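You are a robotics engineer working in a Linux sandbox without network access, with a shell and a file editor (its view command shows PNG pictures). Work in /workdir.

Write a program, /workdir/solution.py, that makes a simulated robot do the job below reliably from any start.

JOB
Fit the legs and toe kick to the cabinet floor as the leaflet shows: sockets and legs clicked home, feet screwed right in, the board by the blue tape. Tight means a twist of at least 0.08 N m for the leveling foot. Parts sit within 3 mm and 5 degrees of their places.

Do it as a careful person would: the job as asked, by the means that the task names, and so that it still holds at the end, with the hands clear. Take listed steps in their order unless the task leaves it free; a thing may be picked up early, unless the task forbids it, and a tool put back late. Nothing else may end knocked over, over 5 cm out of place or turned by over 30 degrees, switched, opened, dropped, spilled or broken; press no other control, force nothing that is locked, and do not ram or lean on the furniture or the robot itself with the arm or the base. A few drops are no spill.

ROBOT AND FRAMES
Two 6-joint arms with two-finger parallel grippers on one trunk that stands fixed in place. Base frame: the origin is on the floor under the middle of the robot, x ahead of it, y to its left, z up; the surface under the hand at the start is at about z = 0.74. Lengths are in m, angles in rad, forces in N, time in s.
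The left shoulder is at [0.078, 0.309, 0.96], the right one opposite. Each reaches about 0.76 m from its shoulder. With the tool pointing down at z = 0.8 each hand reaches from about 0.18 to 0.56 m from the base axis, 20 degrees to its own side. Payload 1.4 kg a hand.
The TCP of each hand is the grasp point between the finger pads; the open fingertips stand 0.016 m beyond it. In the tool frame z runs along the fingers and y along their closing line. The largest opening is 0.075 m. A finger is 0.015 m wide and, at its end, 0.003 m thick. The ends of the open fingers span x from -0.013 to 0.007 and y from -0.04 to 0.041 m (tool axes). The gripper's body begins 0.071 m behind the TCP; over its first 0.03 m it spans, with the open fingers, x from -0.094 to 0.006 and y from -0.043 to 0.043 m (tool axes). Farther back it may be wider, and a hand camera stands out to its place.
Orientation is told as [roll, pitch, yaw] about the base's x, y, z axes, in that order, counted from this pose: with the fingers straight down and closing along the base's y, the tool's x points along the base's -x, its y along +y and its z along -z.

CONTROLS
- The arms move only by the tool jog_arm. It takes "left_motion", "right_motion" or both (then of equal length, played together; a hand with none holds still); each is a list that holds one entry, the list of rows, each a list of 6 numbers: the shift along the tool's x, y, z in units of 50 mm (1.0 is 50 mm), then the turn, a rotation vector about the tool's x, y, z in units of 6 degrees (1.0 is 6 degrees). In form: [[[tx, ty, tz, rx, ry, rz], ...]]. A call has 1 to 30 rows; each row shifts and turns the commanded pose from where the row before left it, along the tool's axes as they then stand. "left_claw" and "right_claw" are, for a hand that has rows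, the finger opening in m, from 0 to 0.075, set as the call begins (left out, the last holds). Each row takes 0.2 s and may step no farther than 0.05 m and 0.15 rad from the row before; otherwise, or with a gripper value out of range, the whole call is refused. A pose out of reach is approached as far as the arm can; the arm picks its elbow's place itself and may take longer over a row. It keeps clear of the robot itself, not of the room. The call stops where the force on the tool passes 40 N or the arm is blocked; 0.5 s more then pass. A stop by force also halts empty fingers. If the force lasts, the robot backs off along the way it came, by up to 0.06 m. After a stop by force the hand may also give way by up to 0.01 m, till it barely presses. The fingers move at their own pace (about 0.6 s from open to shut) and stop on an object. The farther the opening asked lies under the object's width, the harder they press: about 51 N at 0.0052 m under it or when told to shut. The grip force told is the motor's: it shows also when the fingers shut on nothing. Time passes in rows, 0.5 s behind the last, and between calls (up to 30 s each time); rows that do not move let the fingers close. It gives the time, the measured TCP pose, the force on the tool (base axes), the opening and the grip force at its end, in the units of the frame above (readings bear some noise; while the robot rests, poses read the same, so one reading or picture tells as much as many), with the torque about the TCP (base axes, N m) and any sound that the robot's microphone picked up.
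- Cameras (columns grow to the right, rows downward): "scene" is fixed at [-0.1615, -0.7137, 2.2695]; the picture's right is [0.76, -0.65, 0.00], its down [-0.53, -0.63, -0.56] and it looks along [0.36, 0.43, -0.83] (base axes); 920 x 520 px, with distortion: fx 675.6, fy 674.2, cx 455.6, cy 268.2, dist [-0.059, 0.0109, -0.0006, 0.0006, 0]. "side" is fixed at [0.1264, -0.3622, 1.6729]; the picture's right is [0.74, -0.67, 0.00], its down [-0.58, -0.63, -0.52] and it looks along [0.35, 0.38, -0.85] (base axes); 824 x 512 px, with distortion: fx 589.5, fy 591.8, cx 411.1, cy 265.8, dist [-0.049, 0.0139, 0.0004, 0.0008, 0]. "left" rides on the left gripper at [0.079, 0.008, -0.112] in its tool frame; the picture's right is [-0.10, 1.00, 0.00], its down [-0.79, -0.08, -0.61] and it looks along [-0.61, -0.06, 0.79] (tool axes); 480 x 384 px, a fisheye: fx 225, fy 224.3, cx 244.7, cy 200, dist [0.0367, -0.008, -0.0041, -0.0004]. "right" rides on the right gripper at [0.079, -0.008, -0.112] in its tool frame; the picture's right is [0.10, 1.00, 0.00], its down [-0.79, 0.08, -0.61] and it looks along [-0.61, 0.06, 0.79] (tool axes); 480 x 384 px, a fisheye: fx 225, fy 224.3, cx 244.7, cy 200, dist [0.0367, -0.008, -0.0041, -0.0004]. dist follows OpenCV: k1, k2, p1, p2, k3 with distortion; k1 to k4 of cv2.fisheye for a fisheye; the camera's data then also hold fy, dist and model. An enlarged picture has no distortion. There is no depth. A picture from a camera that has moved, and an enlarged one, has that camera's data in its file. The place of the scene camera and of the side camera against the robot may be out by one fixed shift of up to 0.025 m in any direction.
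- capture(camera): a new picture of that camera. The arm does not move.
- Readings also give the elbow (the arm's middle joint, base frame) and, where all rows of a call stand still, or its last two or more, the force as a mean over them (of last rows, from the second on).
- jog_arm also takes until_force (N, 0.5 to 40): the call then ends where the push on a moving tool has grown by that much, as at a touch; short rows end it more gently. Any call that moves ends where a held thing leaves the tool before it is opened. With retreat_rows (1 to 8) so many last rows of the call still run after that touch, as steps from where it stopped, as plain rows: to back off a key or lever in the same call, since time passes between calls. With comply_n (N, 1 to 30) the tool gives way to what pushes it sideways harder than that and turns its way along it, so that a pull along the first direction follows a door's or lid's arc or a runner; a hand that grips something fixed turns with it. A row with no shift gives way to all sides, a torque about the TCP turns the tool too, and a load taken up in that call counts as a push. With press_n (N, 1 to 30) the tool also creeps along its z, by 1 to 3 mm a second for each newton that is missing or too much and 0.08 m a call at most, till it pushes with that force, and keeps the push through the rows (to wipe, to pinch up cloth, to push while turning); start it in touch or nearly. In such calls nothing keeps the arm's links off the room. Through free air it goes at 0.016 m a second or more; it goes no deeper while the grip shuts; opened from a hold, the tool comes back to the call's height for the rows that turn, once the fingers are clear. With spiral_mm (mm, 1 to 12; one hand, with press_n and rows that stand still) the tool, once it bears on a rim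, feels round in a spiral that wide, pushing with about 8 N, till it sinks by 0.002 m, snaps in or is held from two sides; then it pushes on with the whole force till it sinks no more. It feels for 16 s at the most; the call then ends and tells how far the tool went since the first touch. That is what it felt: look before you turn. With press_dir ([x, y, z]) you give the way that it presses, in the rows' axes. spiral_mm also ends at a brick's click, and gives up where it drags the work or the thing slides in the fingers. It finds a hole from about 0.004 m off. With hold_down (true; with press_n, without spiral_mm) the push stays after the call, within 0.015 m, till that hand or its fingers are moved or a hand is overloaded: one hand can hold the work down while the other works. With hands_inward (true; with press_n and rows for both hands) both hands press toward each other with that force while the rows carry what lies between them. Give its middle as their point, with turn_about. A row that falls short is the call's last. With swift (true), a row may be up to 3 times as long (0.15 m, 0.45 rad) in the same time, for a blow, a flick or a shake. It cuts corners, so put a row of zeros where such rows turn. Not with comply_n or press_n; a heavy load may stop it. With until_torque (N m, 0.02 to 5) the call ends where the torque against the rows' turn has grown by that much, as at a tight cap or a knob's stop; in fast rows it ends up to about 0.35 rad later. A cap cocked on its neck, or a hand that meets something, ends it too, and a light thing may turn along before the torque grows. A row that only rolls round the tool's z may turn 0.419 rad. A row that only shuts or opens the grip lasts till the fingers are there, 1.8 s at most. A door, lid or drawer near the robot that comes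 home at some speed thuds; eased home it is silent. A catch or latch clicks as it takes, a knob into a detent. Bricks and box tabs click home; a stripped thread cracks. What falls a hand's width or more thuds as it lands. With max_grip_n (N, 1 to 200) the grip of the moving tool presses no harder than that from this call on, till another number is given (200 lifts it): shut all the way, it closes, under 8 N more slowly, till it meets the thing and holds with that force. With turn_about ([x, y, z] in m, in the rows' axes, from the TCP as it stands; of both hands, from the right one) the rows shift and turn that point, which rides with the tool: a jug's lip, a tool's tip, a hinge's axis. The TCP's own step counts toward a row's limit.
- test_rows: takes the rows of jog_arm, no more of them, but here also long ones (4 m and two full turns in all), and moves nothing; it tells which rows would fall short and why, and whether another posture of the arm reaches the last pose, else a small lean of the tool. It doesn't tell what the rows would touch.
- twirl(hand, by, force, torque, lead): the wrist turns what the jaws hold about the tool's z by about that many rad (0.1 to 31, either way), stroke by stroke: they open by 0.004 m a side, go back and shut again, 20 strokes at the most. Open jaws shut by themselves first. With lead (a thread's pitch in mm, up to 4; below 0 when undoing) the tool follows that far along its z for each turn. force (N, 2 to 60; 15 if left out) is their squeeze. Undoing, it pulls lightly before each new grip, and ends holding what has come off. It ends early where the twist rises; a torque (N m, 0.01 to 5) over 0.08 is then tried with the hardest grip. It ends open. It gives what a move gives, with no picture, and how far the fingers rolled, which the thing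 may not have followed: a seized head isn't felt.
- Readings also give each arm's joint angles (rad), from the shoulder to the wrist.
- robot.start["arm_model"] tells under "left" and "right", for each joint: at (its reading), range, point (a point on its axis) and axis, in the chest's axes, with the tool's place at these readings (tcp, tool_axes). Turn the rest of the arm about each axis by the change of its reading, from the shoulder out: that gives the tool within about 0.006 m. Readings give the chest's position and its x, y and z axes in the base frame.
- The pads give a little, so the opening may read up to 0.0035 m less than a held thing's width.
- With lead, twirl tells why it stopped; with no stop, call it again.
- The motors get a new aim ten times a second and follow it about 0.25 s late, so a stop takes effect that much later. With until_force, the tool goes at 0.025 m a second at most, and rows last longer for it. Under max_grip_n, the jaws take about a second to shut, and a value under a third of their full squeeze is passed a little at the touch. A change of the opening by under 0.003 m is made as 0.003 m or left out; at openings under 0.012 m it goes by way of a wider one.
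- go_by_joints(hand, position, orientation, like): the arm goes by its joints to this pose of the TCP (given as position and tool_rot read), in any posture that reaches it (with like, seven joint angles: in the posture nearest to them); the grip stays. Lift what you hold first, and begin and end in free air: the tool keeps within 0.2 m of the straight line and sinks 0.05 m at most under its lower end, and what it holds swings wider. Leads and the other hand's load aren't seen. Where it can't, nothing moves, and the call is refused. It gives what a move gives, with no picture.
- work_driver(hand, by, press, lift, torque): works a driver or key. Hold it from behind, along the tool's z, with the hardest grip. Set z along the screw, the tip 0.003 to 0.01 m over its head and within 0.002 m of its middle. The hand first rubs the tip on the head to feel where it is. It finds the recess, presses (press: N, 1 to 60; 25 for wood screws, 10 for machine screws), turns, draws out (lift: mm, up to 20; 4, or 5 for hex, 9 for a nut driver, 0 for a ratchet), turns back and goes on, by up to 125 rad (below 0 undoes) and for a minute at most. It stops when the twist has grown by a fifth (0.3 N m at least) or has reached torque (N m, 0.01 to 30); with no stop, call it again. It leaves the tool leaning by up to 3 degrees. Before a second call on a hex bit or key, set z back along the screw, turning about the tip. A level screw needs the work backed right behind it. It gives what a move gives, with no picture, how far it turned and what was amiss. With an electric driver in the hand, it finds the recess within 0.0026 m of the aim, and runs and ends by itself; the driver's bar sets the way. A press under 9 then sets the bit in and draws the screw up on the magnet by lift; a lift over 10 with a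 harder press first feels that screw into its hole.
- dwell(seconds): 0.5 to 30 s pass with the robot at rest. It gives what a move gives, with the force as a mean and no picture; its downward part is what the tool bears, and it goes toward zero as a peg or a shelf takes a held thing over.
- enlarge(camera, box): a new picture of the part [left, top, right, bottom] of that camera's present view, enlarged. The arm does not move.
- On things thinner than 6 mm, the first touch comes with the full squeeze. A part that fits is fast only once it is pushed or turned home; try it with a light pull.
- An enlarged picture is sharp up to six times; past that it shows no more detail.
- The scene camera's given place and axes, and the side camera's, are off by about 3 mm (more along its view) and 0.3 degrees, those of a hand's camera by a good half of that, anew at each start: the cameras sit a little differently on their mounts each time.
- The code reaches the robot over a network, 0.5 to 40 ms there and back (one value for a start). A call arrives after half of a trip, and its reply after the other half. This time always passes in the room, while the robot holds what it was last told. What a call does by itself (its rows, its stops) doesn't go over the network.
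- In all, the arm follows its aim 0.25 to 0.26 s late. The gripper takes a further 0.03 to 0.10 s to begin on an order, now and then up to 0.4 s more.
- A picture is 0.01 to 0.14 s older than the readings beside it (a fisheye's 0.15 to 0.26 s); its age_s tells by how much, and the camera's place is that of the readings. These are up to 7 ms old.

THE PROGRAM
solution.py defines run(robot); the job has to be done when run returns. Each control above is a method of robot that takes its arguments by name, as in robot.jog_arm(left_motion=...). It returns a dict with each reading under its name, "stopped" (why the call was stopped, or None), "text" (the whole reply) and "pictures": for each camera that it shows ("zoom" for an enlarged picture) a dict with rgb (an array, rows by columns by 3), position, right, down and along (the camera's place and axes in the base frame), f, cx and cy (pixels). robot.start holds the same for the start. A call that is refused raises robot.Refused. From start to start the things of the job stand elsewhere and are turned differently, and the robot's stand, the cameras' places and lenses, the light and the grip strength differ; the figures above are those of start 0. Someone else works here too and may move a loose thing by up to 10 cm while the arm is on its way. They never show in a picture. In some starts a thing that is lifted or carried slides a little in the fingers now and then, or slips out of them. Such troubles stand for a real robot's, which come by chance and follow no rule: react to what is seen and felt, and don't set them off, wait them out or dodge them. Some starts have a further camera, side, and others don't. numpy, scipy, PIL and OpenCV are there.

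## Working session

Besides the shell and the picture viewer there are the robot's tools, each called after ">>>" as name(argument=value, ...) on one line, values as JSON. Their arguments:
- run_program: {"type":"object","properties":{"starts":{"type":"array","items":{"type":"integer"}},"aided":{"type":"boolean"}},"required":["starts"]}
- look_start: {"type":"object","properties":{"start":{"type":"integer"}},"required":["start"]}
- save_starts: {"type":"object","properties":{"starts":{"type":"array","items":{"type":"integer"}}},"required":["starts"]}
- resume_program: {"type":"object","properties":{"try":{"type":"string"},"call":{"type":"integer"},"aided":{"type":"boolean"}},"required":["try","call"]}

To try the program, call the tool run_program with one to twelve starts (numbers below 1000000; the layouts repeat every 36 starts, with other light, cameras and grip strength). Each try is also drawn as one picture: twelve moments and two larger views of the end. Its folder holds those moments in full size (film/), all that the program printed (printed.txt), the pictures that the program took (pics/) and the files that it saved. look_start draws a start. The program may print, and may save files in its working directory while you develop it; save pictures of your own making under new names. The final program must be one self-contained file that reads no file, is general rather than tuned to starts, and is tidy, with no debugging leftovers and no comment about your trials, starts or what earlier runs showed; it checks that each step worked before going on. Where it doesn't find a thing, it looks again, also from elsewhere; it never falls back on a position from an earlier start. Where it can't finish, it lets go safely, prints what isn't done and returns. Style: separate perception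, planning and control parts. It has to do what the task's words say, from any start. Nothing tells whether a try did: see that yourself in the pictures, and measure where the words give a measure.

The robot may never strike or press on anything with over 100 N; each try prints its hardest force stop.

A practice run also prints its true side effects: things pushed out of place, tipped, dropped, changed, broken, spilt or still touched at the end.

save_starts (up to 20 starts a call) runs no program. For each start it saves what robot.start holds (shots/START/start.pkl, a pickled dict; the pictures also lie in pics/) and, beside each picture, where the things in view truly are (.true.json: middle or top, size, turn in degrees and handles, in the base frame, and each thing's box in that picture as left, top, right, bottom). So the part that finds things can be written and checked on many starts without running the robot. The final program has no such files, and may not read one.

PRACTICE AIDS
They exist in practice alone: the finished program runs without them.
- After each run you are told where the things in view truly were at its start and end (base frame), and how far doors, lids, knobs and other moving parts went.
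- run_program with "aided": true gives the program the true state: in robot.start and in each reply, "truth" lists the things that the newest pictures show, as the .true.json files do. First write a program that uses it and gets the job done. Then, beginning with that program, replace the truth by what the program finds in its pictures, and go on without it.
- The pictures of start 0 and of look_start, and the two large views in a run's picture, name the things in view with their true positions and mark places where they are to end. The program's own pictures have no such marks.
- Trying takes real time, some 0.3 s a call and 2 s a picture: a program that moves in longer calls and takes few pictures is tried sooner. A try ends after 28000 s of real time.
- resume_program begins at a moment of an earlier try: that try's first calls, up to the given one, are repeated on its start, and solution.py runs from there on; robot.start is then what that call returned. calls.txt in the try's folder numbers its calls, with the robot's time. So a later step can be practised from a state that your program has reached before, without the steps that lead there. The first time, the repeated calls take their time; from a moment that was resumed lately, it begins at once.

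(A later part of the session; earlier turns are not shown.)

```bash
cd /workdir; sed -n 243,292p src/e_job.py; cat src/d_act.py
```

```text
        """Measure a loose thing anew, with less doubt if that is done again. If it is gone, strike it off."""
        shape, others, millimetres = thing.shape, self.in_the_way(arm, [thing]), 2.0 if again else 4.0
        view = arm.view(thing.middle, shape.radius + 25 * MM)
        unsure = camera_doubt(view, thing.middle, millimetres, 0.6) + doubt((millimetres, millimetres, 0.5), (0.6, 0.6, millimetres))
        sighting = locate({view: others}, shape, thing.pose, unsure)
        if sighting.match < 0.7 and (not again or sighting.match < 0.5):
            other = identify(view, [shape], thing.middle, self.world.support(thing.middle), others, sighting.match + 0.15)
            if other:
                thing.pose, thing.ends_known = other.pose, other.ends_known
                raise Setback(f"a {shape.name} lies otherwise than it seemed")
        strayed = np.linalg.norm(apply(sighting.pose, shape.middle) - thing.middle) > 12 * MM
        if not sighting.good(0.65 if strayed else 0.5, 0.1) or strayed and not has_colour(view, shape, sighting.pose, others):
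            self.world.lose(thing)
            raise Setback(f"a {shape.name} is not where it was")
        thing.pose = sighting.pose
        if not thing.ends_known:
            tell_ends(view, thing, others)

    def learn_ends(self, leg):
        """Look along a leg until it shows which of its ends is open."""
        axis = leg.pose[:3, 2]
        for aside, slant in itertools.product((0, 25, -25), (50, 35, 65)):
            if not leg.ends_known:
                arm = min(self.arms, key=lambda arm: np.linalg.norm(leg.middle - arm.linkage.base))
                bearing = wrap(2 * (np.arctan2(axis[1], axis[0]) - np.arctan2(*(leg.middle - arm.linkage.base)[1::-1]))) / 2
                if self.look_at(leg.middle, 0.26, [arm], bearing=bearing + aside * DEG, slant=slant * DEG)[1]:
                    self.sight(arm, leg)

    # ---------------------------------------------------------------- the work in hand

    def sight_load(self, arm, margin, view=None):
        """Measure how the held part sits between the fingers; returns whether the view shows it.

        It keeps its seat unless another one fits the picture better by the margin.
        """
        load, shape = arm.load, arm.load.thing.shape
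        others, guess = self.in_the_way(arm, [load.thing]), arm.pose @ load.seat
        view = view or arm.view(load.thing.middle, shape.radius + 15 * MM)

        def unsure(slide):
            spin = doubt(0.1, (0.1, 0.1, 4 * slide), guess)
            return doubt((2.5 * slide, min(1.5, 3 * slide), 2.5 * slide), (slide, 4 * slide, slide), arm.pose) + spin

        best = refine({view: others}, shape, guess, guess, unsure(0.12 if margin else 0.6))
        if margin:
            best.pose = guess
        for slide, lead in ((1, margin + 0.04), (3.5, max(margin, 0.25))):
            if best.match + best.detail + lead < 1.95:
                other = locate({view: others}, shape, guess, unsure(slide))
                if other.match + other.detail > max(best.match + best.detail + lead, 1.25):


# ======================================================================================
# Control
# ======================================================================================


def jog(ways, **options):
    """Send the motors' aim of one arm, or of both at once, through poses. Returns why it stopped early, if it did."""
    for arm, poses in ways.items():
        steps = inverse(np.array([arm.aim, *poses[:-1]])) @ np.array(poses)
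        rows = np.c_[place_of(steps) / (50 * MM), rotation_vector(steps) / (6 * DEG)]
        options[f"{arm.side}_motion"] = [rows.round(6).tolist()]
    reply = next(iter(ways)).call("jog_arm", **options)
    for arm, poses in ways.items():
        arm.note(reply)
        arm.aim = arm.read_pose if reply["stopped"] else poses[-1]
    return reply["stopped"]


class Arm:
    """Moves one arm and reads its senses. aim is the pose that its motors were last told."""

    def __init__(self, robot, side):
        self.robot, self.side, self.linkage = robot, side, Linkage(side)
        self.load, self.clicks, self.pops, self.stalls = None, 0, 0, 0
        self.note(robot.start)
        self.aim, self.lag, self.bend = self.read_pose, np.zeros(6), np.zeros(6)
        picture = robot.capture(camera=side)["pictures"][side]
        self.mount = inverse(self.read_pose) @ picture_pose(picture)
        self.lens = View(picture, self.linkage, self.mount, self.width)

    def call(self, control, **arguments):
        try:
            return getattr(self.robot, control)(**arguments)
        except self.robot.Refused as refusal:
            raise Setback(f"the robot refused a call ({refusal})") from refusal

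    def note(self, reply):
        def reading(name):
            return reply.get(f"{self.side}_{name}")

        self.read_pose = shift(*reading("position"))
        self.read_pose[:3, :3] = Rotation.from_euler("xyz", reading("tool_rot")).as_matrix() @ FINGERS_DOWN[:3, :3]
        self.force, self.torque = np.array(reading("mean force") or reading("force")), np.array(reading("wrist_torque"))
        self.width, self.joints = reading("width"), self.linkage.backward(self.read_pose)
        snaps, pops = (str(reply.get("heard")).count(sound) for sound in ("snap", "pop"))
        self.clicks, self.pops = self.clicks + snaps - pops, self.pops + pops

    @property
    def pose(self):
        return self.linkage.true_pose(self.joints - self.bend)

    def play(self, poses, claw=None, rest=2, **options):
        """Send the motors' aim through these poses, a row each. Returns why it stopped early, if it did."""
        corners = [self.aim, *map(self.linkage.within_reach, poses)]
        poses = [pose for start, end in zip(corners, corners[1:]) for pose in between(start, end, 45 * MM, 0.145)] or [self.aim]
        poses += poses[-1:] * rest
        if claw is not None:
            options[f"{self.side}_claw"] = float(np.clip(claw, 0, WIDEST))
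        for first in range(0, len(poses), 30):
            if stopped := jog({self: poses[first:first + 30]}, **options):
                return stopped
        return None

    def glide(self, aim, step=12 * MM, **options):
        """Take the motors' aim straight to a new one."""
        return self.play(between(self.aim, aim, step, 5 * step), **options)

    def reading_at(self, pose):
        return self.linkage.forward(self.linkage.read_joints(pose))

    def steer(self, pose, step=12 * MM, dip=0.0, **options):
        """Move by as much as the tool is off the pose, whatever lies between the motors' aim and their reading.

        With a dip the tool comes down from at least that far above, so that the joints' friction has the same sense each time.
        """
        aim = moved(self.aim, twist_between(self.read_pose, self.reading_at(pose)))
        if not dip:
            return self.glide(aim, step, **options)
        above = shift(0, 0, max(dip, self.aim[2, 3] - aim[2, 3] - 3 * MM)) @ aim
        return self.play(between(self.aim, above, step, 5 * step) + between(above, aim, step, 5 * step), **options)

    def tare(self):
        """Take note of the motors' lag while the tool touches nothing. A great one means that the robot has given up the aim."""
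        if np.linalg.norm(place_of(self.aim) - place_of(self.read_pose)) > 10 * MM:
            self.aim = self.read_pose
        self.lag = twist_between(self.read_pose, self.aim)

    def aim_for(self, pose, push, point, lag):
        """The aim with which the hand is at a pose while it pushes with a point of its tool frame.

        It leads by as much as the joints give; the push is cut down where the wrist has no room for that.
        """
        linkage = self.linkage
        joints = linkage.read_joints(pose)
        torques = linkage.torques(joints, push, point)
        torques *= np.clip((linkage.room(joints, torques) / (linkage.MOTOR_GIVE * np.abs(torques) + 1e-9))[3:].min(), 0, 1)
        self.bend = linkage.LINK_GIVE * torques
        return moved(linkage.forward(joints + linkage.MOTOR_GIVE * torques + self.bend), lag)

    def bear(self, poses, pushes, point, lags, **options):
        """Lead the hand through poses while it pushes with a point of its tool frame."""
        aims = [self.aim_for(pose, push, point, lag) for pose, push, lag in zip(poses, pushes, lags)]
        return self.play(between(self.aim, aims[0], (3 + np.linalg.norm(pushes[0]) / 5) * MM, 4 * DEG) + aims[1:], **options)

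    def relax(self):
        """Take the push off whatever the hand bears on."""
        for _ in range(2):
            aim, self.bend = moved(self.linkage.forward(self.joints - self.bend), self.lag), np.zeros(6)
            self.glide(aim, step=8 * MM, rest=0)

    def grip(self, force=200):
        self.play([], claw=0.0, rest=4, max_grip_n=force)

    def holds(self, width):
        return -4.5 * MM < self.width - width < 3 * MM

    def body(self):
        """The arm as things that may stand in the other camera's way."""
        links = link_balls(self.linkage, self.joints)[0]
        return [Thing(HAND, self.pose)] + [Thing(LINK, shift(*centre)) for centre in links]

    def travel(self, way, gaps, claw=None):
        """Follow a row of joint angles, slowly where the gaps are small. Returns whether the tool got to its end."""
        self.tare()
        poses = self.linkage.forward(way)
        twists = twist_between(poses[:-1], poses[1:])
        lengths = np.maximum(np.linalg.norm(twists[:, :3], axis=1), 0.25 * np.linalg.norm(twists[:, 3:], axis=1))
        rows = np.r_[0, np.cumsum(lengths / np.clip(0.8 * np.minimum(gaps[:-1], gaps[1:]), 8 * MM, 30 * MM))]
        marks = np.linspace(0, rows[-1], 2 + int(rows[-1]))[1:]
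        poses = self.linkage.forward(np.stack([np.interp(marks, rows, angles) for angles in way.T], -1))
        roomy = np.minimum(np.interp(marks, rows, gaps), 35 * MM).argmax()  # before that, moving fingers might meet something
        first = roomy if claw is not None and (claw < self.width - 3 * MM or claw > self.width + 3 * MM and gaps[0] < 5 * MM) else 0
        stopped = first and self.play(poses[:first], rest=0) or self.play(poses[first:], claw)
        self.stalls = 0 if np.linalg.norm(place_of(poses[-1]) - place_of(self.read_pose)) < 15 * MM else self.stalls + 1
        if stopped:
            raise Setback(f"the {self.side} arm did not get through ({stopped})")
        return not self.stalls

    def unwind(self, joints):
        """Go by the joints to a posture, for an arm that no longer follows its rows."""
        pose, self.stalls = self.linkage.forward(joints), 0
        angles = Rotation.from_matrix((pose @ inverse(FINGERS_DOWN))[:3, :3]).as_euler("xyz")
        self.note(self.call("go_by_joints", hand=self.side, position=place_of(pose).tolist(), orientation=angles.tolist(),
                            like=np.insert(joints, 2, 0).tolist()))
        self.aim = self.read_pose

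    def view(self, point=None, radius=0.0):
        """The whole picture of the hand's camera, or an enlarged one round a point."""
        if point is None:
            return View(self.call("capture", camera=self.side)["pictures"][self.side], self.linkage, self.mount, self.width)
        local = apply(inverse(self.linkage.camera_pose(self.joints, self.mount)), point)
        half = np.clip(radius * self.lens.focal[0] / np.linalg.norm(local), 30, 150)
        middle = np.clip(self.lens.pixels_of(local), half, self.lens.size - half)
        box = [int(round(side)) for side in (*(middle - half), *(middle + half))]
        return View(self.call("enlarge", camera=self.side, box=box)["pictures"]["zoom"], self.linkage, self.mount, self.width)


class Plunge:
    """A hand's straight way down from where it is. It pushes with a point that is given in its tool frame."""

    def __init__(self, arm, point, down=-UP):
        arm.tare()
        self.arm, self.point, self.down, self.start = arm, point, down, arm.pose

    @property
    def depth(self):
        return (apply(self.arm.pose, self.point) - apply(self.start, self.point)) @ self.down

    def go(self, depth, force=0.0, asides=np.zeros((1, 3)), **options):
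        """Go to a depth and push on from there; shifts to the side come with the push that it takes to slide."""
        poses = shift(*(depth * self.down + asides).T) @ self.start
        return self.arm.bear(poses, force * (self.down + asides / (6 * MM)), self.point, [self.arm.lag] * len(poses), **options)

    def press(self, force, done=lambda: False):
        """Raise the push step by step, to that force or until it is done."""
        for push in np.minimum(np.arange(5, force + 10, 5), force):
            if done() or self.go(self.depth, push):
                return

    def wiggle(self, force, radius):
        """Circle under a push, so that a part that bears on a rim or is wedged finds its way in."""
        share = np.linspace(0, 1, 22)[:, None]
        asides = radius * np.sin(np.pi * share) ** 0.7 * np.c_[np.cos(5 * np.pi * share), np.sin(5 * np.pi * share), 0 * share]
        self.go(self.depth, force, asides)
        self.go(self.depth, force)


class Nudge:
    """A hand's small and exact moves with a load, which allow for the sag and the friction of each joint."""

    TRIALS = np.array([0.5, 0.6, 0.8, 1.6, 1.6, 1.6]) * DEG * np.array(list(itertools.product((-1, 1), repeat=6)))

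    def __init__(self, arm):
        """Learn both from a move of all joints to and fro in free air, in the senses that swing the load least."""
        linkage, corners = arm.linkage, apply(arm.load.seat, arm.load.thing.shape.corners)
        middle, lags = linkage.backward(arm.aim), []
        swings = apply(linkage.forward(middle + self.TRIALS), corners) - apply(arm.aim, corners)
        trial = self.TRIALS[np.linalg.norm(swings, axis=2).max(1).argmin()]
        for sense in (1, -1, 0):
            arm.glide(linkage.forward(middle + sense * trial), step=3 * MM, rest=3)
            lags.append(linkage.backward(arm.aim) - arm.joints)
        self.arm, self.sag, self.friction = arm, (lags[0] + lags[1]) / 2, np.abs(lags[0] - lags[1]) / 2

    def to(self, goal, push=np.zeros(3)):
        """Bring the load to a pose, where it is to push so with its origin."""
        arm, linkage = self.arm, self.arm.linkage
        joints = linkage.read_joints(goal @ inverse(arm.load.seat))
        torques = linkage.torques(joints, push, place_of(arm.load.seat))
        arm.bend = linkage.LINK_GIVE * torques
        senses = np.clip((joints + arm.bend - arm.joints) / (0.03 * DEG), -1, 1)
        arm.glide(linkage.forward(joints + self.sag + self.friction * senses + linkage.MOTOR_GIVE * torques + arm.bend), step=3 * MM)


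class Clamp:
    """Hands that move together while the fingertips of each press on something in a direction of their own."""

    def __init__(self, inwards):
        for arm in inwards:
            arm.tare()
        self.inwards, self.starts, self.state = inwards, {arm: arm.pose for arm in inwards}, np.zeros(5)

    @property
    def offset(self):
        return self.state[:3]

    @property
    def closure(self):
        """By how much the hands have come nearer to each other."""
        return sum((apply(arm.pose, FINGERTIP) - apply(self.starts[arm], FINGERTIP)) @ inward for arm, inward in self.inwards.items())

    def go(self, offset, squeeze, lift=0.0, **options):
        """Shift both hands by an offset from their start, and press with these forces."""
        state = np.r_[offset, squeeze, lift]
        count = int(np.clip(np.abs((state - self.state) / [5 * MM, 5 * MM, 2 * MM, 2, 1]).max(), 4, 28))
        states, self.state = [*np.linspace(self.state, state, count + 1)[1:], state, state], state

        def aim(arm, inward, state):
            pose = shift(*state[:3]) @ self.starts[arm]
            return arm.linkage.within_reach(arm.aim_for(pose, state[3] * inward + state[4] * UP, FINGERTIP, arm.lag))

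        if jog({arm: [aim(arm, inward, state) for state in states] for arm, inward in self.inwards.items()}, **options):
            raise Setback("the hands were stopped while they pressed on something")


class Crank:
    """A hand's clockwise swing round the axis of a foot's home, which is true to its camera's view at a few angles."""

    def __init__(self, arm, home, grasp, sweep, height):
        arm.tare()
        self.arm, self.home, self.grasp, self.sweep = arm, home, grasp, sweep
        self.point = apply(inverse(grasp), FOOT_GRIP * UP)
        self.angle, self.height, self.push, self.twists = 0.0, height, 0.0, [0.05]
        self.marks = np.linspace(0, sweep, 2 + int(sweep / (45 * DEG)))
        self.lags = np.tile(arm.lag, (len(self.marks), 1))

    def tool(self, home, angle, height):
        return home @ shift(0, 0, height) @ turn("z", -angle) @ self.grasp

    def swing(self, angle, height=None, **options):
        """Swing to an angle, and to the grasp on a foot that stands that high over its home."""
        count, height = 2 + int(abs(angle - self.angle) / (8 * DEG)), self.height if height is None else height
        angles, heights = np.linspace((self.angle, self.height), (angle, height), count).T
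        lags = np.stack([np.interp(angles, self.marks, column) for column in self.lags.T], -1)
        self.angle, self.height = angle, height
        if self.arm.bear(self.tool(self.home, angles, heights), [-self.push * UP] * count, self.point, lags, **options):
            raise Setback("the hand was stopped while it turned a foot")

    def miss(self, home):
        """The twist by which the hand is off its place round a home that its camera shows there."""
        return twist_between(self.arm.read_pose, self.arm.reading_at(self.tool(home, self.angle, self.height)))

    def rehearse(self, see_home):
        """Swing with open fingers, and learn at each mark how the aim must differ from the plan."""
        for gain, index in itertools.product((1.0, 0.5), np.roll(range(len(self.marks)), -1)):
            self.swing(self.marks[index])
            self.lags[slice(index, None) if index and gain == 1 else index] += gain * self.miss(see_home())

    def stroke(self, steps, push):
        """Grip the foot, turn it by each of the steps under a push, let go and swing back. Notes the twist after each step."""
        first = self.angle
        self.arm.grip(12 + 1.5 * push)
        if not self.arm.holds(FOOT_WIDTH):
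            raise Setback("the fingers missed the foot")
        self.push = push
        for step in steps:
            self.swing(self.angle + step, max(self.height - step * THREAD_PITCH / (2 * np.pi), 0), rest=0)
            self.twists.append(self.arm.torque[2])
        self.push = 0.0
        self.swing(self.angle - Linkage.MOTOR_GIVE[5] * max(self.twists[-1] - 0.08, 0), rest=0)
        self.swing(self.angle, claw=opening_for(FOOT_WIDTH), rest=2)
        self.swing(first)

    @property
    def added_twist(self):
        """By how much the twist has lately stood over that of the free run."""
        return np.mean(self.twists[-2:]) - np.percentile(self.twists, 30)
```

```bash
cd /workdir; cat src/a_base.py
```

```text
"""Fit four sockets, two clips, four legs, four feet and the toe kick board to a cabinet floor.

The file has five parts: geometry and models, perception, planning, control, and the job itself.
Lengths are in metres and angles in radians; a pose is a 4 x 4 matrix in the base frame.
"""
import itertools
from contextlib import contextmanager, suppress
from dataclasses import dataclass
from functools import cached_property

import cv2
import numpy as np
from scipy.ndimage import gaussian_filter1d
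from scipy.optimize import least_squares
from scipy.spatial.transform import Rotation

# ======================================================================================
# Geometry and models
# ======================================================================================

MM = 0.001
DEG = np.pi / 180
UP = np.array([0.0, 0.0, 1.0])
TABLE_Z = 0.74
PANEL_Z = 0.758


class Setback(Exception):
    """A step did not work out; it may be tried again."""


def unit(vectors):
    return vectors / (np.linalg.norm(vectors, axis=-1, keepdims=True) + 1e-12)


def wrap(angle):
    return (angle + np.pi) % (2 * np.pi) - np.pi


def shift(x=0.0, y=0.0, z=0.0):
    """Translation, or a stack of them."""
    offset = np.stack(np.broadcast_arrays(x, y, z), -1)
    poses = np.tile(np.eye(4), offset.shape[:-1] + (1, 1))
    poses[..., :3, 3] = offset
    return poses


def turn(axis, angle):
    """Rotation about the axis 'x', 'y' or 'z', or a stack of them."""
    i, j = {"x": (1, 2), "y": (2, 0), "z": (0, 1)}[axis]
    poses = np.tile(np.eye(4), np.shape(angle) + (1, 1))
    poses[..., i, i] = poses[..., j, j] = np.cos(angle)
    poses[..., j, i] = np.sin(angle)
    poses[..., i, j] = -np.sin(angle)
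    return poses


FINGERS_DOWN = turn("y", np.pi)
inverse = np.linalg.inv


def apply(pose, points):
    return points @ np.swapaxes(pose[..., :3, :3], -1, -2) + (pose[:3, 3] if pose.ndim == 2 else pose[..., None, :3, 3])


def place_of(pose):
    return pose[..., :3, 3]


def yaw_of(pose):
    return np.arctan2(pose[1, 0], pose[0, 0])


def rotation_vector(matrix):
    return Rotation.from_matrix(matrix[..., :3, :3]).as_rotvec()


def moved(pose, twist, pivot=None):
    """The pose turned by twist[3:] about the pivot (its own origin if none) and shifted by twist[:3]."""
    pivot = place_of(pose) if pivot is None else pivot
    motion = np.eye(4)
    motion[:3, :3] = Rotation.from_rotvec(twist[3:]).as_matrix()
    motion[:3, 3] = pivot + twist[:3] - motion[:3, :3] @ pivot
    return motion @ pose


def twist_between(start, end):
    """The twist for which moved(start, twist) is end."""
    return np.concatenate([place_of(end) - place_of(start), rotation_vector(end @ inverse(start))], -1)


def between(start, end, length, angle):
    """Evenly spaced poses after the start and up to the end, no farther apart than the length and the angle."""
    twist = twist_between(start, end)
    count = 1 + int(max(np.linalg.norm(twist[:3]) / length, np.linalg.norm(twist[3:]) / angle))
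    return [moved(start, twist * (k + 1) / count) for k in range(count)]


def turn_between(start, end):
    """The shortest rotation vector that takes one direction to another."""
    axis = np.cross(start, end)
    return unit(axis) * np.arctan2(np.linalg.norm(axis), start @ end)


def lean_of(pose, other=np.eye(4)):
    """The angle between the z axes of two poses."""
    return np.arccos(np.clip(pose[:3, 2] @ other[:3, 2], -1, 1))


def level(pose, height):
    """The upright pose with the same place and heading, at the given height."""
    return shift(pose[0, 3], pose[1, 3], height) @ turn("z", yaw_of(pose))


class Solid:
    """A box, or the upright cylinder that fits into it; given in millimetres."""

    def __init__(self, x, y, z, round_=False):
        low, high = np.array([x, y, z], float).T * MM
        self.middle, self.half, self.round = (low + high) / 2, (high - low) / 2, round_

    def distance(self, points):
        """Signed distance of points from the surface."""
        over = np.abs(points - self.middle)
        if self.round:
            over = [np.hypot(over[..., 0], over[..., 1]) - self.half[0], over[..., 2] - self.half[2]]
        else:
            over = [over[..., i] - self.half[i] for i in range(3)]
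        return np.sqrt(sum(np.maximum(o, 0) ** 2 for o in over)) + np.minimum(np.maximum.reduce(over), 0)

    def entry(self, eye, rays, shrink):
        """Multiple of each ray at which it enters the solid; infinite where it misses."""
        eye, half = eye - self.middle, self.half - shrink
        rays = np.where(np.abs(rays) < 1e-9, 1e-9, rays)
        near, far = (-np.sign(rays) * half - eye) / rays, (np.sign(rays) * half - eye) / rays
        if self.round:
            square, along = (rays[:, :2] ** 2).sum(1), rays[:, :2] @ eye[:2]
            root = along ** 2 - square * (eye[:2] @ eye[:2] - half[0] ** 2)
            reach = np.sign(root) * np.sqrt(np.abs(root))
            near[:, 0], far[:, 0] = (-along - reach) / square, (-along + reach) / square
        near, far = near.max(1), far.min(1)
        return np.where((near < far) & (far > 0), near, np.inf)

    def corners(self):
        if self.round:
            ring = circle(self.half[0] / MM, 0, 24)[:, :3]
            return np.vstack([ring - self.half * UP, ring + self.half * UP]) + self.middle
        return self.middle + self.half * np.array(list(itertools.product((-1, 1), repeat=3)))

    def edges(self, spacing):
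        """Points along the sharp edges, each with its tangent."""
        if self.round:
            radius = self.half[0] / MM
            return np.vstack([circle(radius, (self.middle[2] + side * self.half[2]) / MM, int(6.3 * radius / spacing))
                              for side in (-1, 1)])
        return np.vstack([line(a / MM, b / MM, spacing) for a, b in itertools.combinations(self.corners(), 2)
                          if np.count_nonzero(a - b) == 1 and np.linalg.norm(a - b) > 8 * MM])


def cylinder(radius, bottom, top):
    return Solid((-radius, radius), (-radius, radius), (bottom, top), round_=True)


def circle(radius, height, count, middle=(0, 0)):
    """Rows of point and tangent, anticlockwise round a level circle given in millimetres."""
    angle = (np.arange(count) + 0.5) * 2 * np.pi / count
    cos, sin = np.cos(angle), np.sin(angle)
    points = np.c_[middle[0] + radius * cos, middle[1] + radius * sin, np.full(count, height)]
    return np.c_[points * MM, -sin, cos, np.zeros(count)]


def line(start, end, spacing):
    """Rows of point and tangent along a straight edge given in millimetres."""
    start, span = np.array(start, float), np.subtract(end, start)
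    count = max(2, int(np.linalg.norm(span) / spacing))
    points = start + (np.arange(count)[:, None] + 0.5) / count * span
    return np.c_[points * MM, np.tile(unit(span), (count, 1))]


def rectangle(x, y, spacing, z=0):
    corners = [(x[0], y[0], z), (x[1], y[0], z), (x[1], y[1], z), (x[0], y[1], z)]
    return np.vstack([line(corners[i - 1], corners[i], spacing) for i in range(4)])


def reverse(edges):
    return edges * [1, 1, 1, -1, -1, -1]


class Shape:
    """A kind of thing: its solids, the edges that a camera sees on it and how it may come to rest.

    Each tint weighs the logarithms of red, green and blue so that the thing stands out from some
    background. A flat shape is seen by its marks alone, which have the thing on their left.
    Besides upright, it may rest in the attitudes that a tilt and a spin before it give, in degrees.
    The grain is how closely its edges can be expected to fit a picture, in millimetres.
    """

    def __init__(self, name, solids, tints=(0, 0, 0), marks=(), spacing=3.0, flat=False, rests=(), grain=0.35):
        self.name, self.solids, self.flat, self.grain = name, solids, flat, grain * MM
        self.tints, self.spacing = np.array(tints, np.float32, ndmin=2), spacing
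        self.rests = [turn("y", tilt * DEG) @ turn("z", spin * DEG) for tilt, spin in [(0, 0), *rests]]
        self.edges = np.vstack(list(marks) + ([] if flat else [solid.edges(spacing) for solid in solids]))
        self.corners = np.vstack([solid.corners() for solid in solids])
        self.middle = (self.corners.min(0) + self.corners.max(0)) / 2
        self.radius = np.linalg.norm(self.corners - self.middle, axis=1).max()
        self.round = all(solid.round for solid in solids)
        if solids[0].round:
            self.middle = self.middle * UP

    def distance(self, points):
        return np.minimum.reduce([solid.distance(points) for solid in self.solids])

    def entry(self, eye, rays, shrink=0.0):
        return np.minimum.reduce([solid.entry(eye, rays, shrink) for solid in self.solids])

    def contrast(self, change):
        """How well a change of the colours' logarithms suits a step from the background onto this shape."""
        return (change @ self.tints.T).max(-1)

    def resting(self, spot, support, rest, yaw=0.0):
        """The pose in which it rests in that attitude on a level support, with its middle over the spot."""
        pose = turn("z", yaw) @ rest
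        return shift(*(spot[:2] - apply(pose, self.middle)[:2]), support - apply(pose, self.corners)[:, 2].min()) @ pose


# Holes in the panel's frame: x along its length, y toward the blue tape, z up from its top face.
HOLES = {"left tape-side": (-155, 78), "right tape-side": (155, 78), "left plain": (-155, -78), "right plain": (155, -78)}
CLIP_HOLES = [name for name, (_, y) in HOLES.items() if y > 0]
DARK = [(-0.4, -0.4, -0.4), (-1.2, -0.3, 0.7)]

PANEL = Shape("cabinet floor", [Solid((-205, 205), (-135, 135), (-18, 0))], [(0.6, 0, 1.4), (-2, 0, 2)], flat=True, marks=[
    *[rectangle((-205, 205), (-135, 135), 5, z) for z in (0, -18)], reverse(rectangle((-100, 100), (75, 99), 5)),
    *[reverse(circle(7.4, 0, 14, hole)) for hole in HOLES.values()]])
SOCKET = Shape("socket", [cylinder(21, 18, 42.8), cylinder(27, 13.8, 18), cylinder(7, 0.7, 13.8)], DARK,
               [circle(16.4, 42.4, 30)], rests=[(32, 0), (103, 0), (180, 0)])
LEG = Shape("leg", [cylinder(16, 0.8, 79.2)], DARK, [circle(11.3, 79.2, 24)], rests=[(90, 0)])  # its upper end is the open one
LEG_FLIPPED = shift(0, 0, 80 * MM) @ turn("x", np.pi)
FOOT = Shape("foot", [cylinder(25.3, 25, 37.8), cylinder(10.9, 0.8, 25)], [(-3, 0, 3), (-3, -1.5, 3)],
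             [circle(15.7, 38, 30)], rests=[(60, 0), (180, 0)])
CLIP = Shape("clip", [cylinder(25.5, 0, 18)] + [Solid((-12, 12), y, (0, top)) for y, top in [
    ((27.2, 48.5), 4), ((27.2, 31.2), 24), ((44.5, 48.5), 24), ((27.2, 28), 30.2), ((47.7, 48.5), 30.2)]],
    (4, -4, 0), [circle(21.5, 18, 40)], rests=[(90, -17), (90, -163), (167, 90), (90, -90)])
CLIP_RING, CLIP_CHANNEL = Shape("ring", CLIP.solids[:1], CLIP.tints), Shape("channel", CLIP.solids[1:], CLIP.tints)
BOARD = Shape("board", [Solid((-205, 205), (-6, 6), (0, 88))], (6, -9.6, 3.6), spacing=6, grain=0.7, marks=[
    line((x, *start), (x, *end), spacing) for x in (-205, 205) for start, end, spacing in [
        ((-6, 0), (-6, 88), 5), ((6, 0), (6, 88), 5), ((-6, 0), (6, 0), 1.2), ((-6, 88), (6, 88), 1.2)]])
LEAFLET = Shape("leaflet", [Solid((-215, 215), (-25, 305), (-110, 6))], (0.6, 0, 1.4), [rectangle((-210, 210), (0, 297), 6)], 6, flat=True)
LEAFLET_LEAN = shift(0, 0, 18 * MM) @ turn("x", 61 * DEG)
RACK = Shape("rack", [Solid((-19, 19), (-175, 175), (0, 15))], spacing=99)
ROBOT_BEAM = Shape("robot", [Solid((-100, 155), (-420, 420), (770, 865)), Solid((-100, 40), (-60, 60), (770, 1600))], spacing=999)

# Height of each part's origin over the panel when it is home, and how deep it goes into what takes it.
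HOME_HEIGHT = {SOCKET: -13 * MM, CLIP: 5 * MM, LEG: 5 * MM, FOOT: 61 * MM, BOARD: 9 * MM}
DEPTH = {SOCKET: 13 * MM, CLIP: 25 * MM, LEG: 25 * MM, FOOT: 24 * MM, BOARD: 27 * MM}
PLACES = {SOCKET: list(HOLES), CLIP: CLIP_HOLES, LEG: list(HOLES), FOOT: list(HOLES), BOARD: [None]}  # in the leaflet's order
CLICKING = (SOCKET, LEG)
RECEIVER = {CLIP: SOCKET, LEG: SOCKET, FOOT: LEG}
TIPS = {BOARD: np.array([(-0.155, 0, 0), (0.155, 0, 0)])}  # the points that go in first, where that is not the origin
RACK_SPAN = 536 * MM  # between the two strips in which sockets and feet are laid out
CHANNEL = 37.8 * MM  # from the middle of a clip's ring to the middle of its channel
CLIP_LEAD = 3 * DEG  # a clip is set this far anticlockwise of its home, since tightening the foot takes it along
THREAD_LENGTH, THREAD_PITCH = 9 * MM, 3 * MM
FOOT_WIDTH, FOOT_GRIP = 50.5 * MM, 31.5 * MM  # of the rim by which a foot is turned, and its height on the foot


@dataclass(eq=False)
class Thing:
    shape: Shape
    pose: np.ndarray
    ends_known: bool = True  # false for a leg that may lie the other way round

    @property
    def middle(self):
        return apply(self.pose, self.shape.middle)

    def sunk_into(self, home):
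        """Whether it stands in that home, if not all the way down."""
        x, y, z = place_of(inverse(home) @ self.pose)
        return np.hypot(x, y) < 6 * MM and z < DEPTH[self.shape] - 3 * MM and lean_of(self.pose, home) < 7 * DEG


class World:
    """What the robot believes to be where."""

    def __init__(self):
        self.panel = None
        self.panel_origin = None  # where it lay at first
        self.loose = []
        self.fitted = {}  # (shape, hole) -> Thing; the board has no hole
        self.last_seen = None  # where a part that has gone astray was last seen
        self.turned = dict.fromkeys(HOLES, 0.0)  # how far each foot has been turned
        self.tight = set()  # the holes whose feet are tight
        self.screwed = set()  # those at which, besides, any clip stands right
        self.fixtures = [Thing(ROBOT_BEAM, np.eye(4))]
        self.ground = TABLE_Z + 0.09  # the hands stay over this height until the table has been looked over

    def things(self, without=()):
        every = self.fixtures + self.loose + list(self.fitted.values()) + ([self.panel] if self.panel else [])
        return [thing for thing in every if thing not in without]

    @contextmanager
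    def hands_over(self, height):
        """Keep the hands that far over the table, on which things may stand unknown."""
        ground, self.ground = self.ground, max(self.ground, TABLE_Z + height)
        try:
            yield
        finally:
            self.ground = ground

    def lose(self, thing):
        """Strike a thing off, to be looked for again."""
        self.loose = [other for other in self.loose if other is not thing]
        self.last_seen = thing.middle

    def unfit(self, shape, hole):
        """Note that a part is not home, though it should still be at its place."""
        self.loose.append(self.fitted.pop((shape, hole)))

    def at_hand(self, shape):
        return [thing for thing in self.loose if thing.shape is shape]

    def missing(self, shape):
        """How many parts of a shape are not accounted for."""
        return len(PLACES[shape]) - sum(thing.shape is shape for thing in self.things())

    def home(self, shape, hole):
        """The pose in which a part is to end."""
        x, y = np.array(HOLES[hole]) * MM if hole else (0.0, HOLES[CLIP_HOLES[0]][1] * MM + CHANNEL)
        return self.panel.pose @ shift(x, y, HOME_HEIGHT[shape])

    def move_panel(self, pose):
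        for thing in self.fitted.values():
            thing.pose = pose @ inverse(self.panel.pose) @ thing.pose
        self.panel.pose = pose

    def support(self, spot):
        """Height of the surface under a spot."""
        local = apply(inverse(level(self.panel.pose, PANEL_Z)), np.r_[spot[:2], PANEL_Z])
        return PANEL_Z if PANEL.distance(local) < 1e-6 else TABLE_Z


# The hand in its tool frame, in millimetres: a finger's outline as x, z and thickness, and the body.
FINGER = np.array([(-6, 16, 3), (7, 16, 3), (7, -10, 8), (-28, -10, 8), (-50, -35, 19), (7, -50, 26), (-70, -47, 26),
                   (-95, -55, 26), (-95, -72, 26), (7, -72, 26)]) * MM
HAND_BODY = Solid((-95, 9), (-50, 50), (-125, -66))
FINGER_BALLS = np.array([(-4.5, 14.5, 1.5), (5.5, 14.5, 1.5), (4.5, 5, 2.5), (-12, 5, 2.5), (3.5, -7, 3.5), (-21, -7, 3.5),
                         (1, -20, 6), (-14, -20, 6), (-29, -20, 6), (-3, -36, 10), (-21, -36, 10), (-38, -36, 10),
                         (-5, -55, 12), (-27, -55, 12), (-50, -55, 12), (-70, -58, 11), (-87, -62, 8)]) * MM
BODY_BALLS = np.array([(x, y, -78, 14) for x in (-6, -31, -56, -81) for y in (-31, 0, 31)] + [
    (-44, 0, -110, 34), (-44, 0, -140, 34), (-44, 0, -170, 42), (-84, 0, -101, 16), (10, 0, -126, 12), (35, 0, -126, 12),
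    (60, 0, -126, 12), (88, 4, -123, 16), (88, -4, -123, 16)]) * MM
HAND = Shape("hand", [HAND_BODY, Solid((-40, 9), (-18, 18), (-66, 16)), Solid((-85, 105), (-30, 30), (-170, -100))], spacing=99)
LINK = Shape("link", [Solid((-42, 42), (-42, 42), (-42, 42))], spacing=99)
WIDEST = 0.075
FINGERTIP = np.array([0, 0, 16]) * MM
SHUT_TIPS = np.array(list(itertools.product((-6, 7), (-3, 3), (16,)))) * MM


def hand_balls(opening):
    """Rows of x, y, z and radius that fill out the hand."""
    x, z, radius = FINGER_BALLS.T
    return np.vstack([np.c_[x, side * (opening / 2 + radius), z, radius] for side in (-1, 1)] + [BODY_BALLS])


class Linkage:
    """An arm's geometry, and how its true joints and camera differ from those that are read."""

    SHOULDER_Z, SHOULDER_OUT, UPPER, LOWER, BEND, WRIST = 0.96, 0.02, 0.264, 0.25224, 0.24017, 0.0741
    TOOL = np.array([0.0439, 0.0, 0.1663])
    LOW = np.array([-2.583, -1.536, BEND + 0.12, -1.536, 0.035, -2.059])
    HIGH = np.array([3.019, 2.059, 2.97, 1.536, 3.107, 2.059])
    FOLD = np.array([0, -0.49, 1, -0.51, 0, 0])  # bends the elbow so that the hand draws straight in
    # Radians by which each joint gives under a newton metre: in its motor, and in its link, where no reading shows it.
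    MOTOR_GIVE = 1 / np.array([400, 350, 350, 13, 13, 13])
    MOST_GIVE = 0.33  # the robot takes a wrist that gives more than this for blocked
    LINK_GIVE = np.array([1, 1, 1, 0, 0, 0]) / 1000
    # Expected size of the errors: joint zeros, sag of two joints, a shift of the whole, the camera's mount.
    ERROR_SIZE = np.r_[np.array([0.7, 0.8, 0.8, 4, 3, 3.5, 0.6, 0.6]) * DEG, np.array([25, 15, 12, 1.7, 1.7, 1.7]) * MM, [0.17 * DEG] * 3]
    USUAL = np.array([0.3, 0.6, 1.75, 0.8, np.pi / 2, 0.3])  # in such a posture they nearly cancel at the fingers

    def __init__(self, side):
        self.sense = {"left": -1, "right": 1}[side]
        self.base = np.array([0.06, -0.3 * self.sense, self.SHOULDER_Z])
        self.errors = np.zeros(len(self.ERROR_SIZE))

    def joint_places(self, joints):
        """Elbow, wrist, and the joint that carries the hand."""
        yaw, upper, elbow, wrist = np.moveaxis(joints, -1, 0)[:4]
        slope = np.stack([upper, upper + elbow - self.BEND, upper + elbow + wrist], -1)
        lengths = np.array([self.UPPER, self.LOWER, self.WRIST])
        out, up = self.SHOULDER_OUT + np.cumsum(lengths * np.sin(slope), -1), np.cumsum(lengths * np.cos(slope), -1)
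        yaw = self.sense * yaw[..., None]
        return self.base + np.stack([out * np.cos(yaw), out * np.sin(yaw), up], -1)

    def forward(self, joints):
        yaw, upper, elbow, wrist, swing, roll = np.moveaxis(joints, -1, 0)
        pose = (turn("z", self.sense * yaw) @ turn("y", upper + elbow + wrist - np.pi)
                @ turn("x", self.sense * (np.pi / 2 - swing)) @ turn("z", -self.sense * roll) @ FINGERS_DOWN)
        pose[..., :3, 3] = self.joint_places(joints)[..., 2, :] + pose[..., :3, :3] @ self.TOOL
        return pose

    def backward(self, pose):
        """Joint angles for a tool pose; past its reach the elbow's angle goes below its range."""
        centre = place_of(pose) - pose[..., :3, :3] @ self.TOOL - self.base
        yaw = np.arctan2(centre[..., 1], centre[..., 0])
        local = turn("z", -yaw) @ pose @ FINGERS_DOWN
        slope = np.arctan2(local[..., 0, 2], local[..., 2, 2]) + np.pi
        out = np.hypot(centre[..., 0], centre[..., 1]) - self.SHOULDER_OUT - self.WRIST * np.sin(slope)
        up = centre[..., 2] - self.WRIST * np.cos(slope)
        cosine = (out ** 2 + up ** 2 - self.UPPER ** 2 - self.LOWER ** 2) / (2 * self.UPPER * self.LOWER)
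        bend = np.arccos(np.clip(cosine, -1, 1)) - np.maximum(cosine - 1, 0)
        upper = np.arctan2(out, up) - np.arctan2(self.LOWER * np.sin(bend), self.UPPER + self.LOWER * np.cos(bend))
        swing = np.pi / 2 + self.sense * np.arcsin(np.clip(local[..., 1, 2], -1, 1))
        roll = -self.sense * np.arctan2(local[..., 1, 0], local[..., 1, 1])
        return np.stack([self.sense * yaw, upper, bend + self.BEND, slope - upper - bend - self.BEND, swing, roll], -1)

    def jacobian(self, joints):
        """Columns of the tool's twist for a unit turn of each joint."""
        return twist_between(self.forward(joints), self.forward(joints + 1e-5 * np.eye(6))).T / 1e-5

    def within_reach(self, pose):
        """The pose, or else the nearest one that the joints' ranges allow."""
        joints = self.backward(pose)
        if self.slack(joints) > 0:
            return pose
        low = self.low(joints)
        fit = least_squares(lambda angles: twist_between(self.forward(angles), pose) * [1, 1, 1, 0.2, 0.2, 0.2],
                            np.clip(joints, low + 0.01, self.HIGH - 0.01), bounds=(low, self.HIGH), max_nfev=20)
        return self.forward(fit.x)

    def torques(self, joints, push, point):
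        """The joints' torques with which the hand pushes so at a point of its tool frame."""
        poses = self.true_pose(joints[..., None, :] + 1e-5 * np.eye(7, 6))
        places = place_of(poses) + np.einsum("...jab,...b->...ja", poses[..., :3, :3], point)
        return (places[..., :6, :] - places[..., 6:, :]) @ push / 1e-5

    def room(self, joints, senses):
        """How far each joint's aim may lead in that sense."""
        return np.minimum(np.where(senses > 0, self.HIGH - joints, joints - self.LOW) - 0.01, self.MOST_GIVE)

    def joint_error(self, joints):
        error = np.zeros(joints.shape) + self.errors[:6]
        forearm = np.sin(joints[..., 1] + joints[..., 2] - self.BEND)
        error[..., 1] += self.errors[6] * (np.sin(joints[..., 1]) + 0.6 * forearm)
        error[..., 2] += self.errors[7] * forearm
        return error

    def straightest(self, joints):
        """The elbow's bend at which the arm reaches farthest: the greater its errors that way, the sooner it falls short."""
        outward = unit(self.joint_places(joints)[..., 1, :] - self.base)
        return np.sqrt(np.abs(outward @ self.errors[8:11]) / 0.135)[..., None]

    def true_pose(self, joints):
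        """Where the tool is when the joints read so."""
        bend = joints[..., 2:3] - self.BEND
        fold = np.sqrt(bend ** 2 + self.straightest(joints) ** 4 / (bend ** 2 + 0.05)) - np.abs(bend)
        return shift(*self.errors[8:11]) @ self.forward(joints + self.joint_error(joints) + fold * self.FOLD)

    def read_joints(self, pose):
        """What the joints read when the tool is truly there."""
        joints = self.backward(shift(*-self.errors[8:11]) @ pose)
        joints = joints - self.joint_error(joints)
        folded = joints[..., 2:3] - self.BEND
        half = (np.maximum(folded, 0) ** 2 + 0.05) / 2
        bend = np.sqrt(np.maximum(half + np.sqrt(np.maximum(half ** 2 - self.straightest(joints) ** 4, 0)) - 0.05, 0))
        return joints + np.minimum(bend - folded, 0) * self.FOLD

    def camera_pose(self, joints, mount):
        return self.true_pose(joints) @ moved(mount, self.errors[11:])

    def low(self, joints):
        """The lower ends of the joints' useful ranges near that posture."""
        return np.maximum(self.LOW, np.where(self.FOLD == 1, self.BEND + self.straightest(joints), -np.inf))

    def slack(self, joints):
        """How far the nearest joint is from the end of its range."""
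        return np.minimum(joints - self.low(joints), self.HIGH - joints).min(-1)
```

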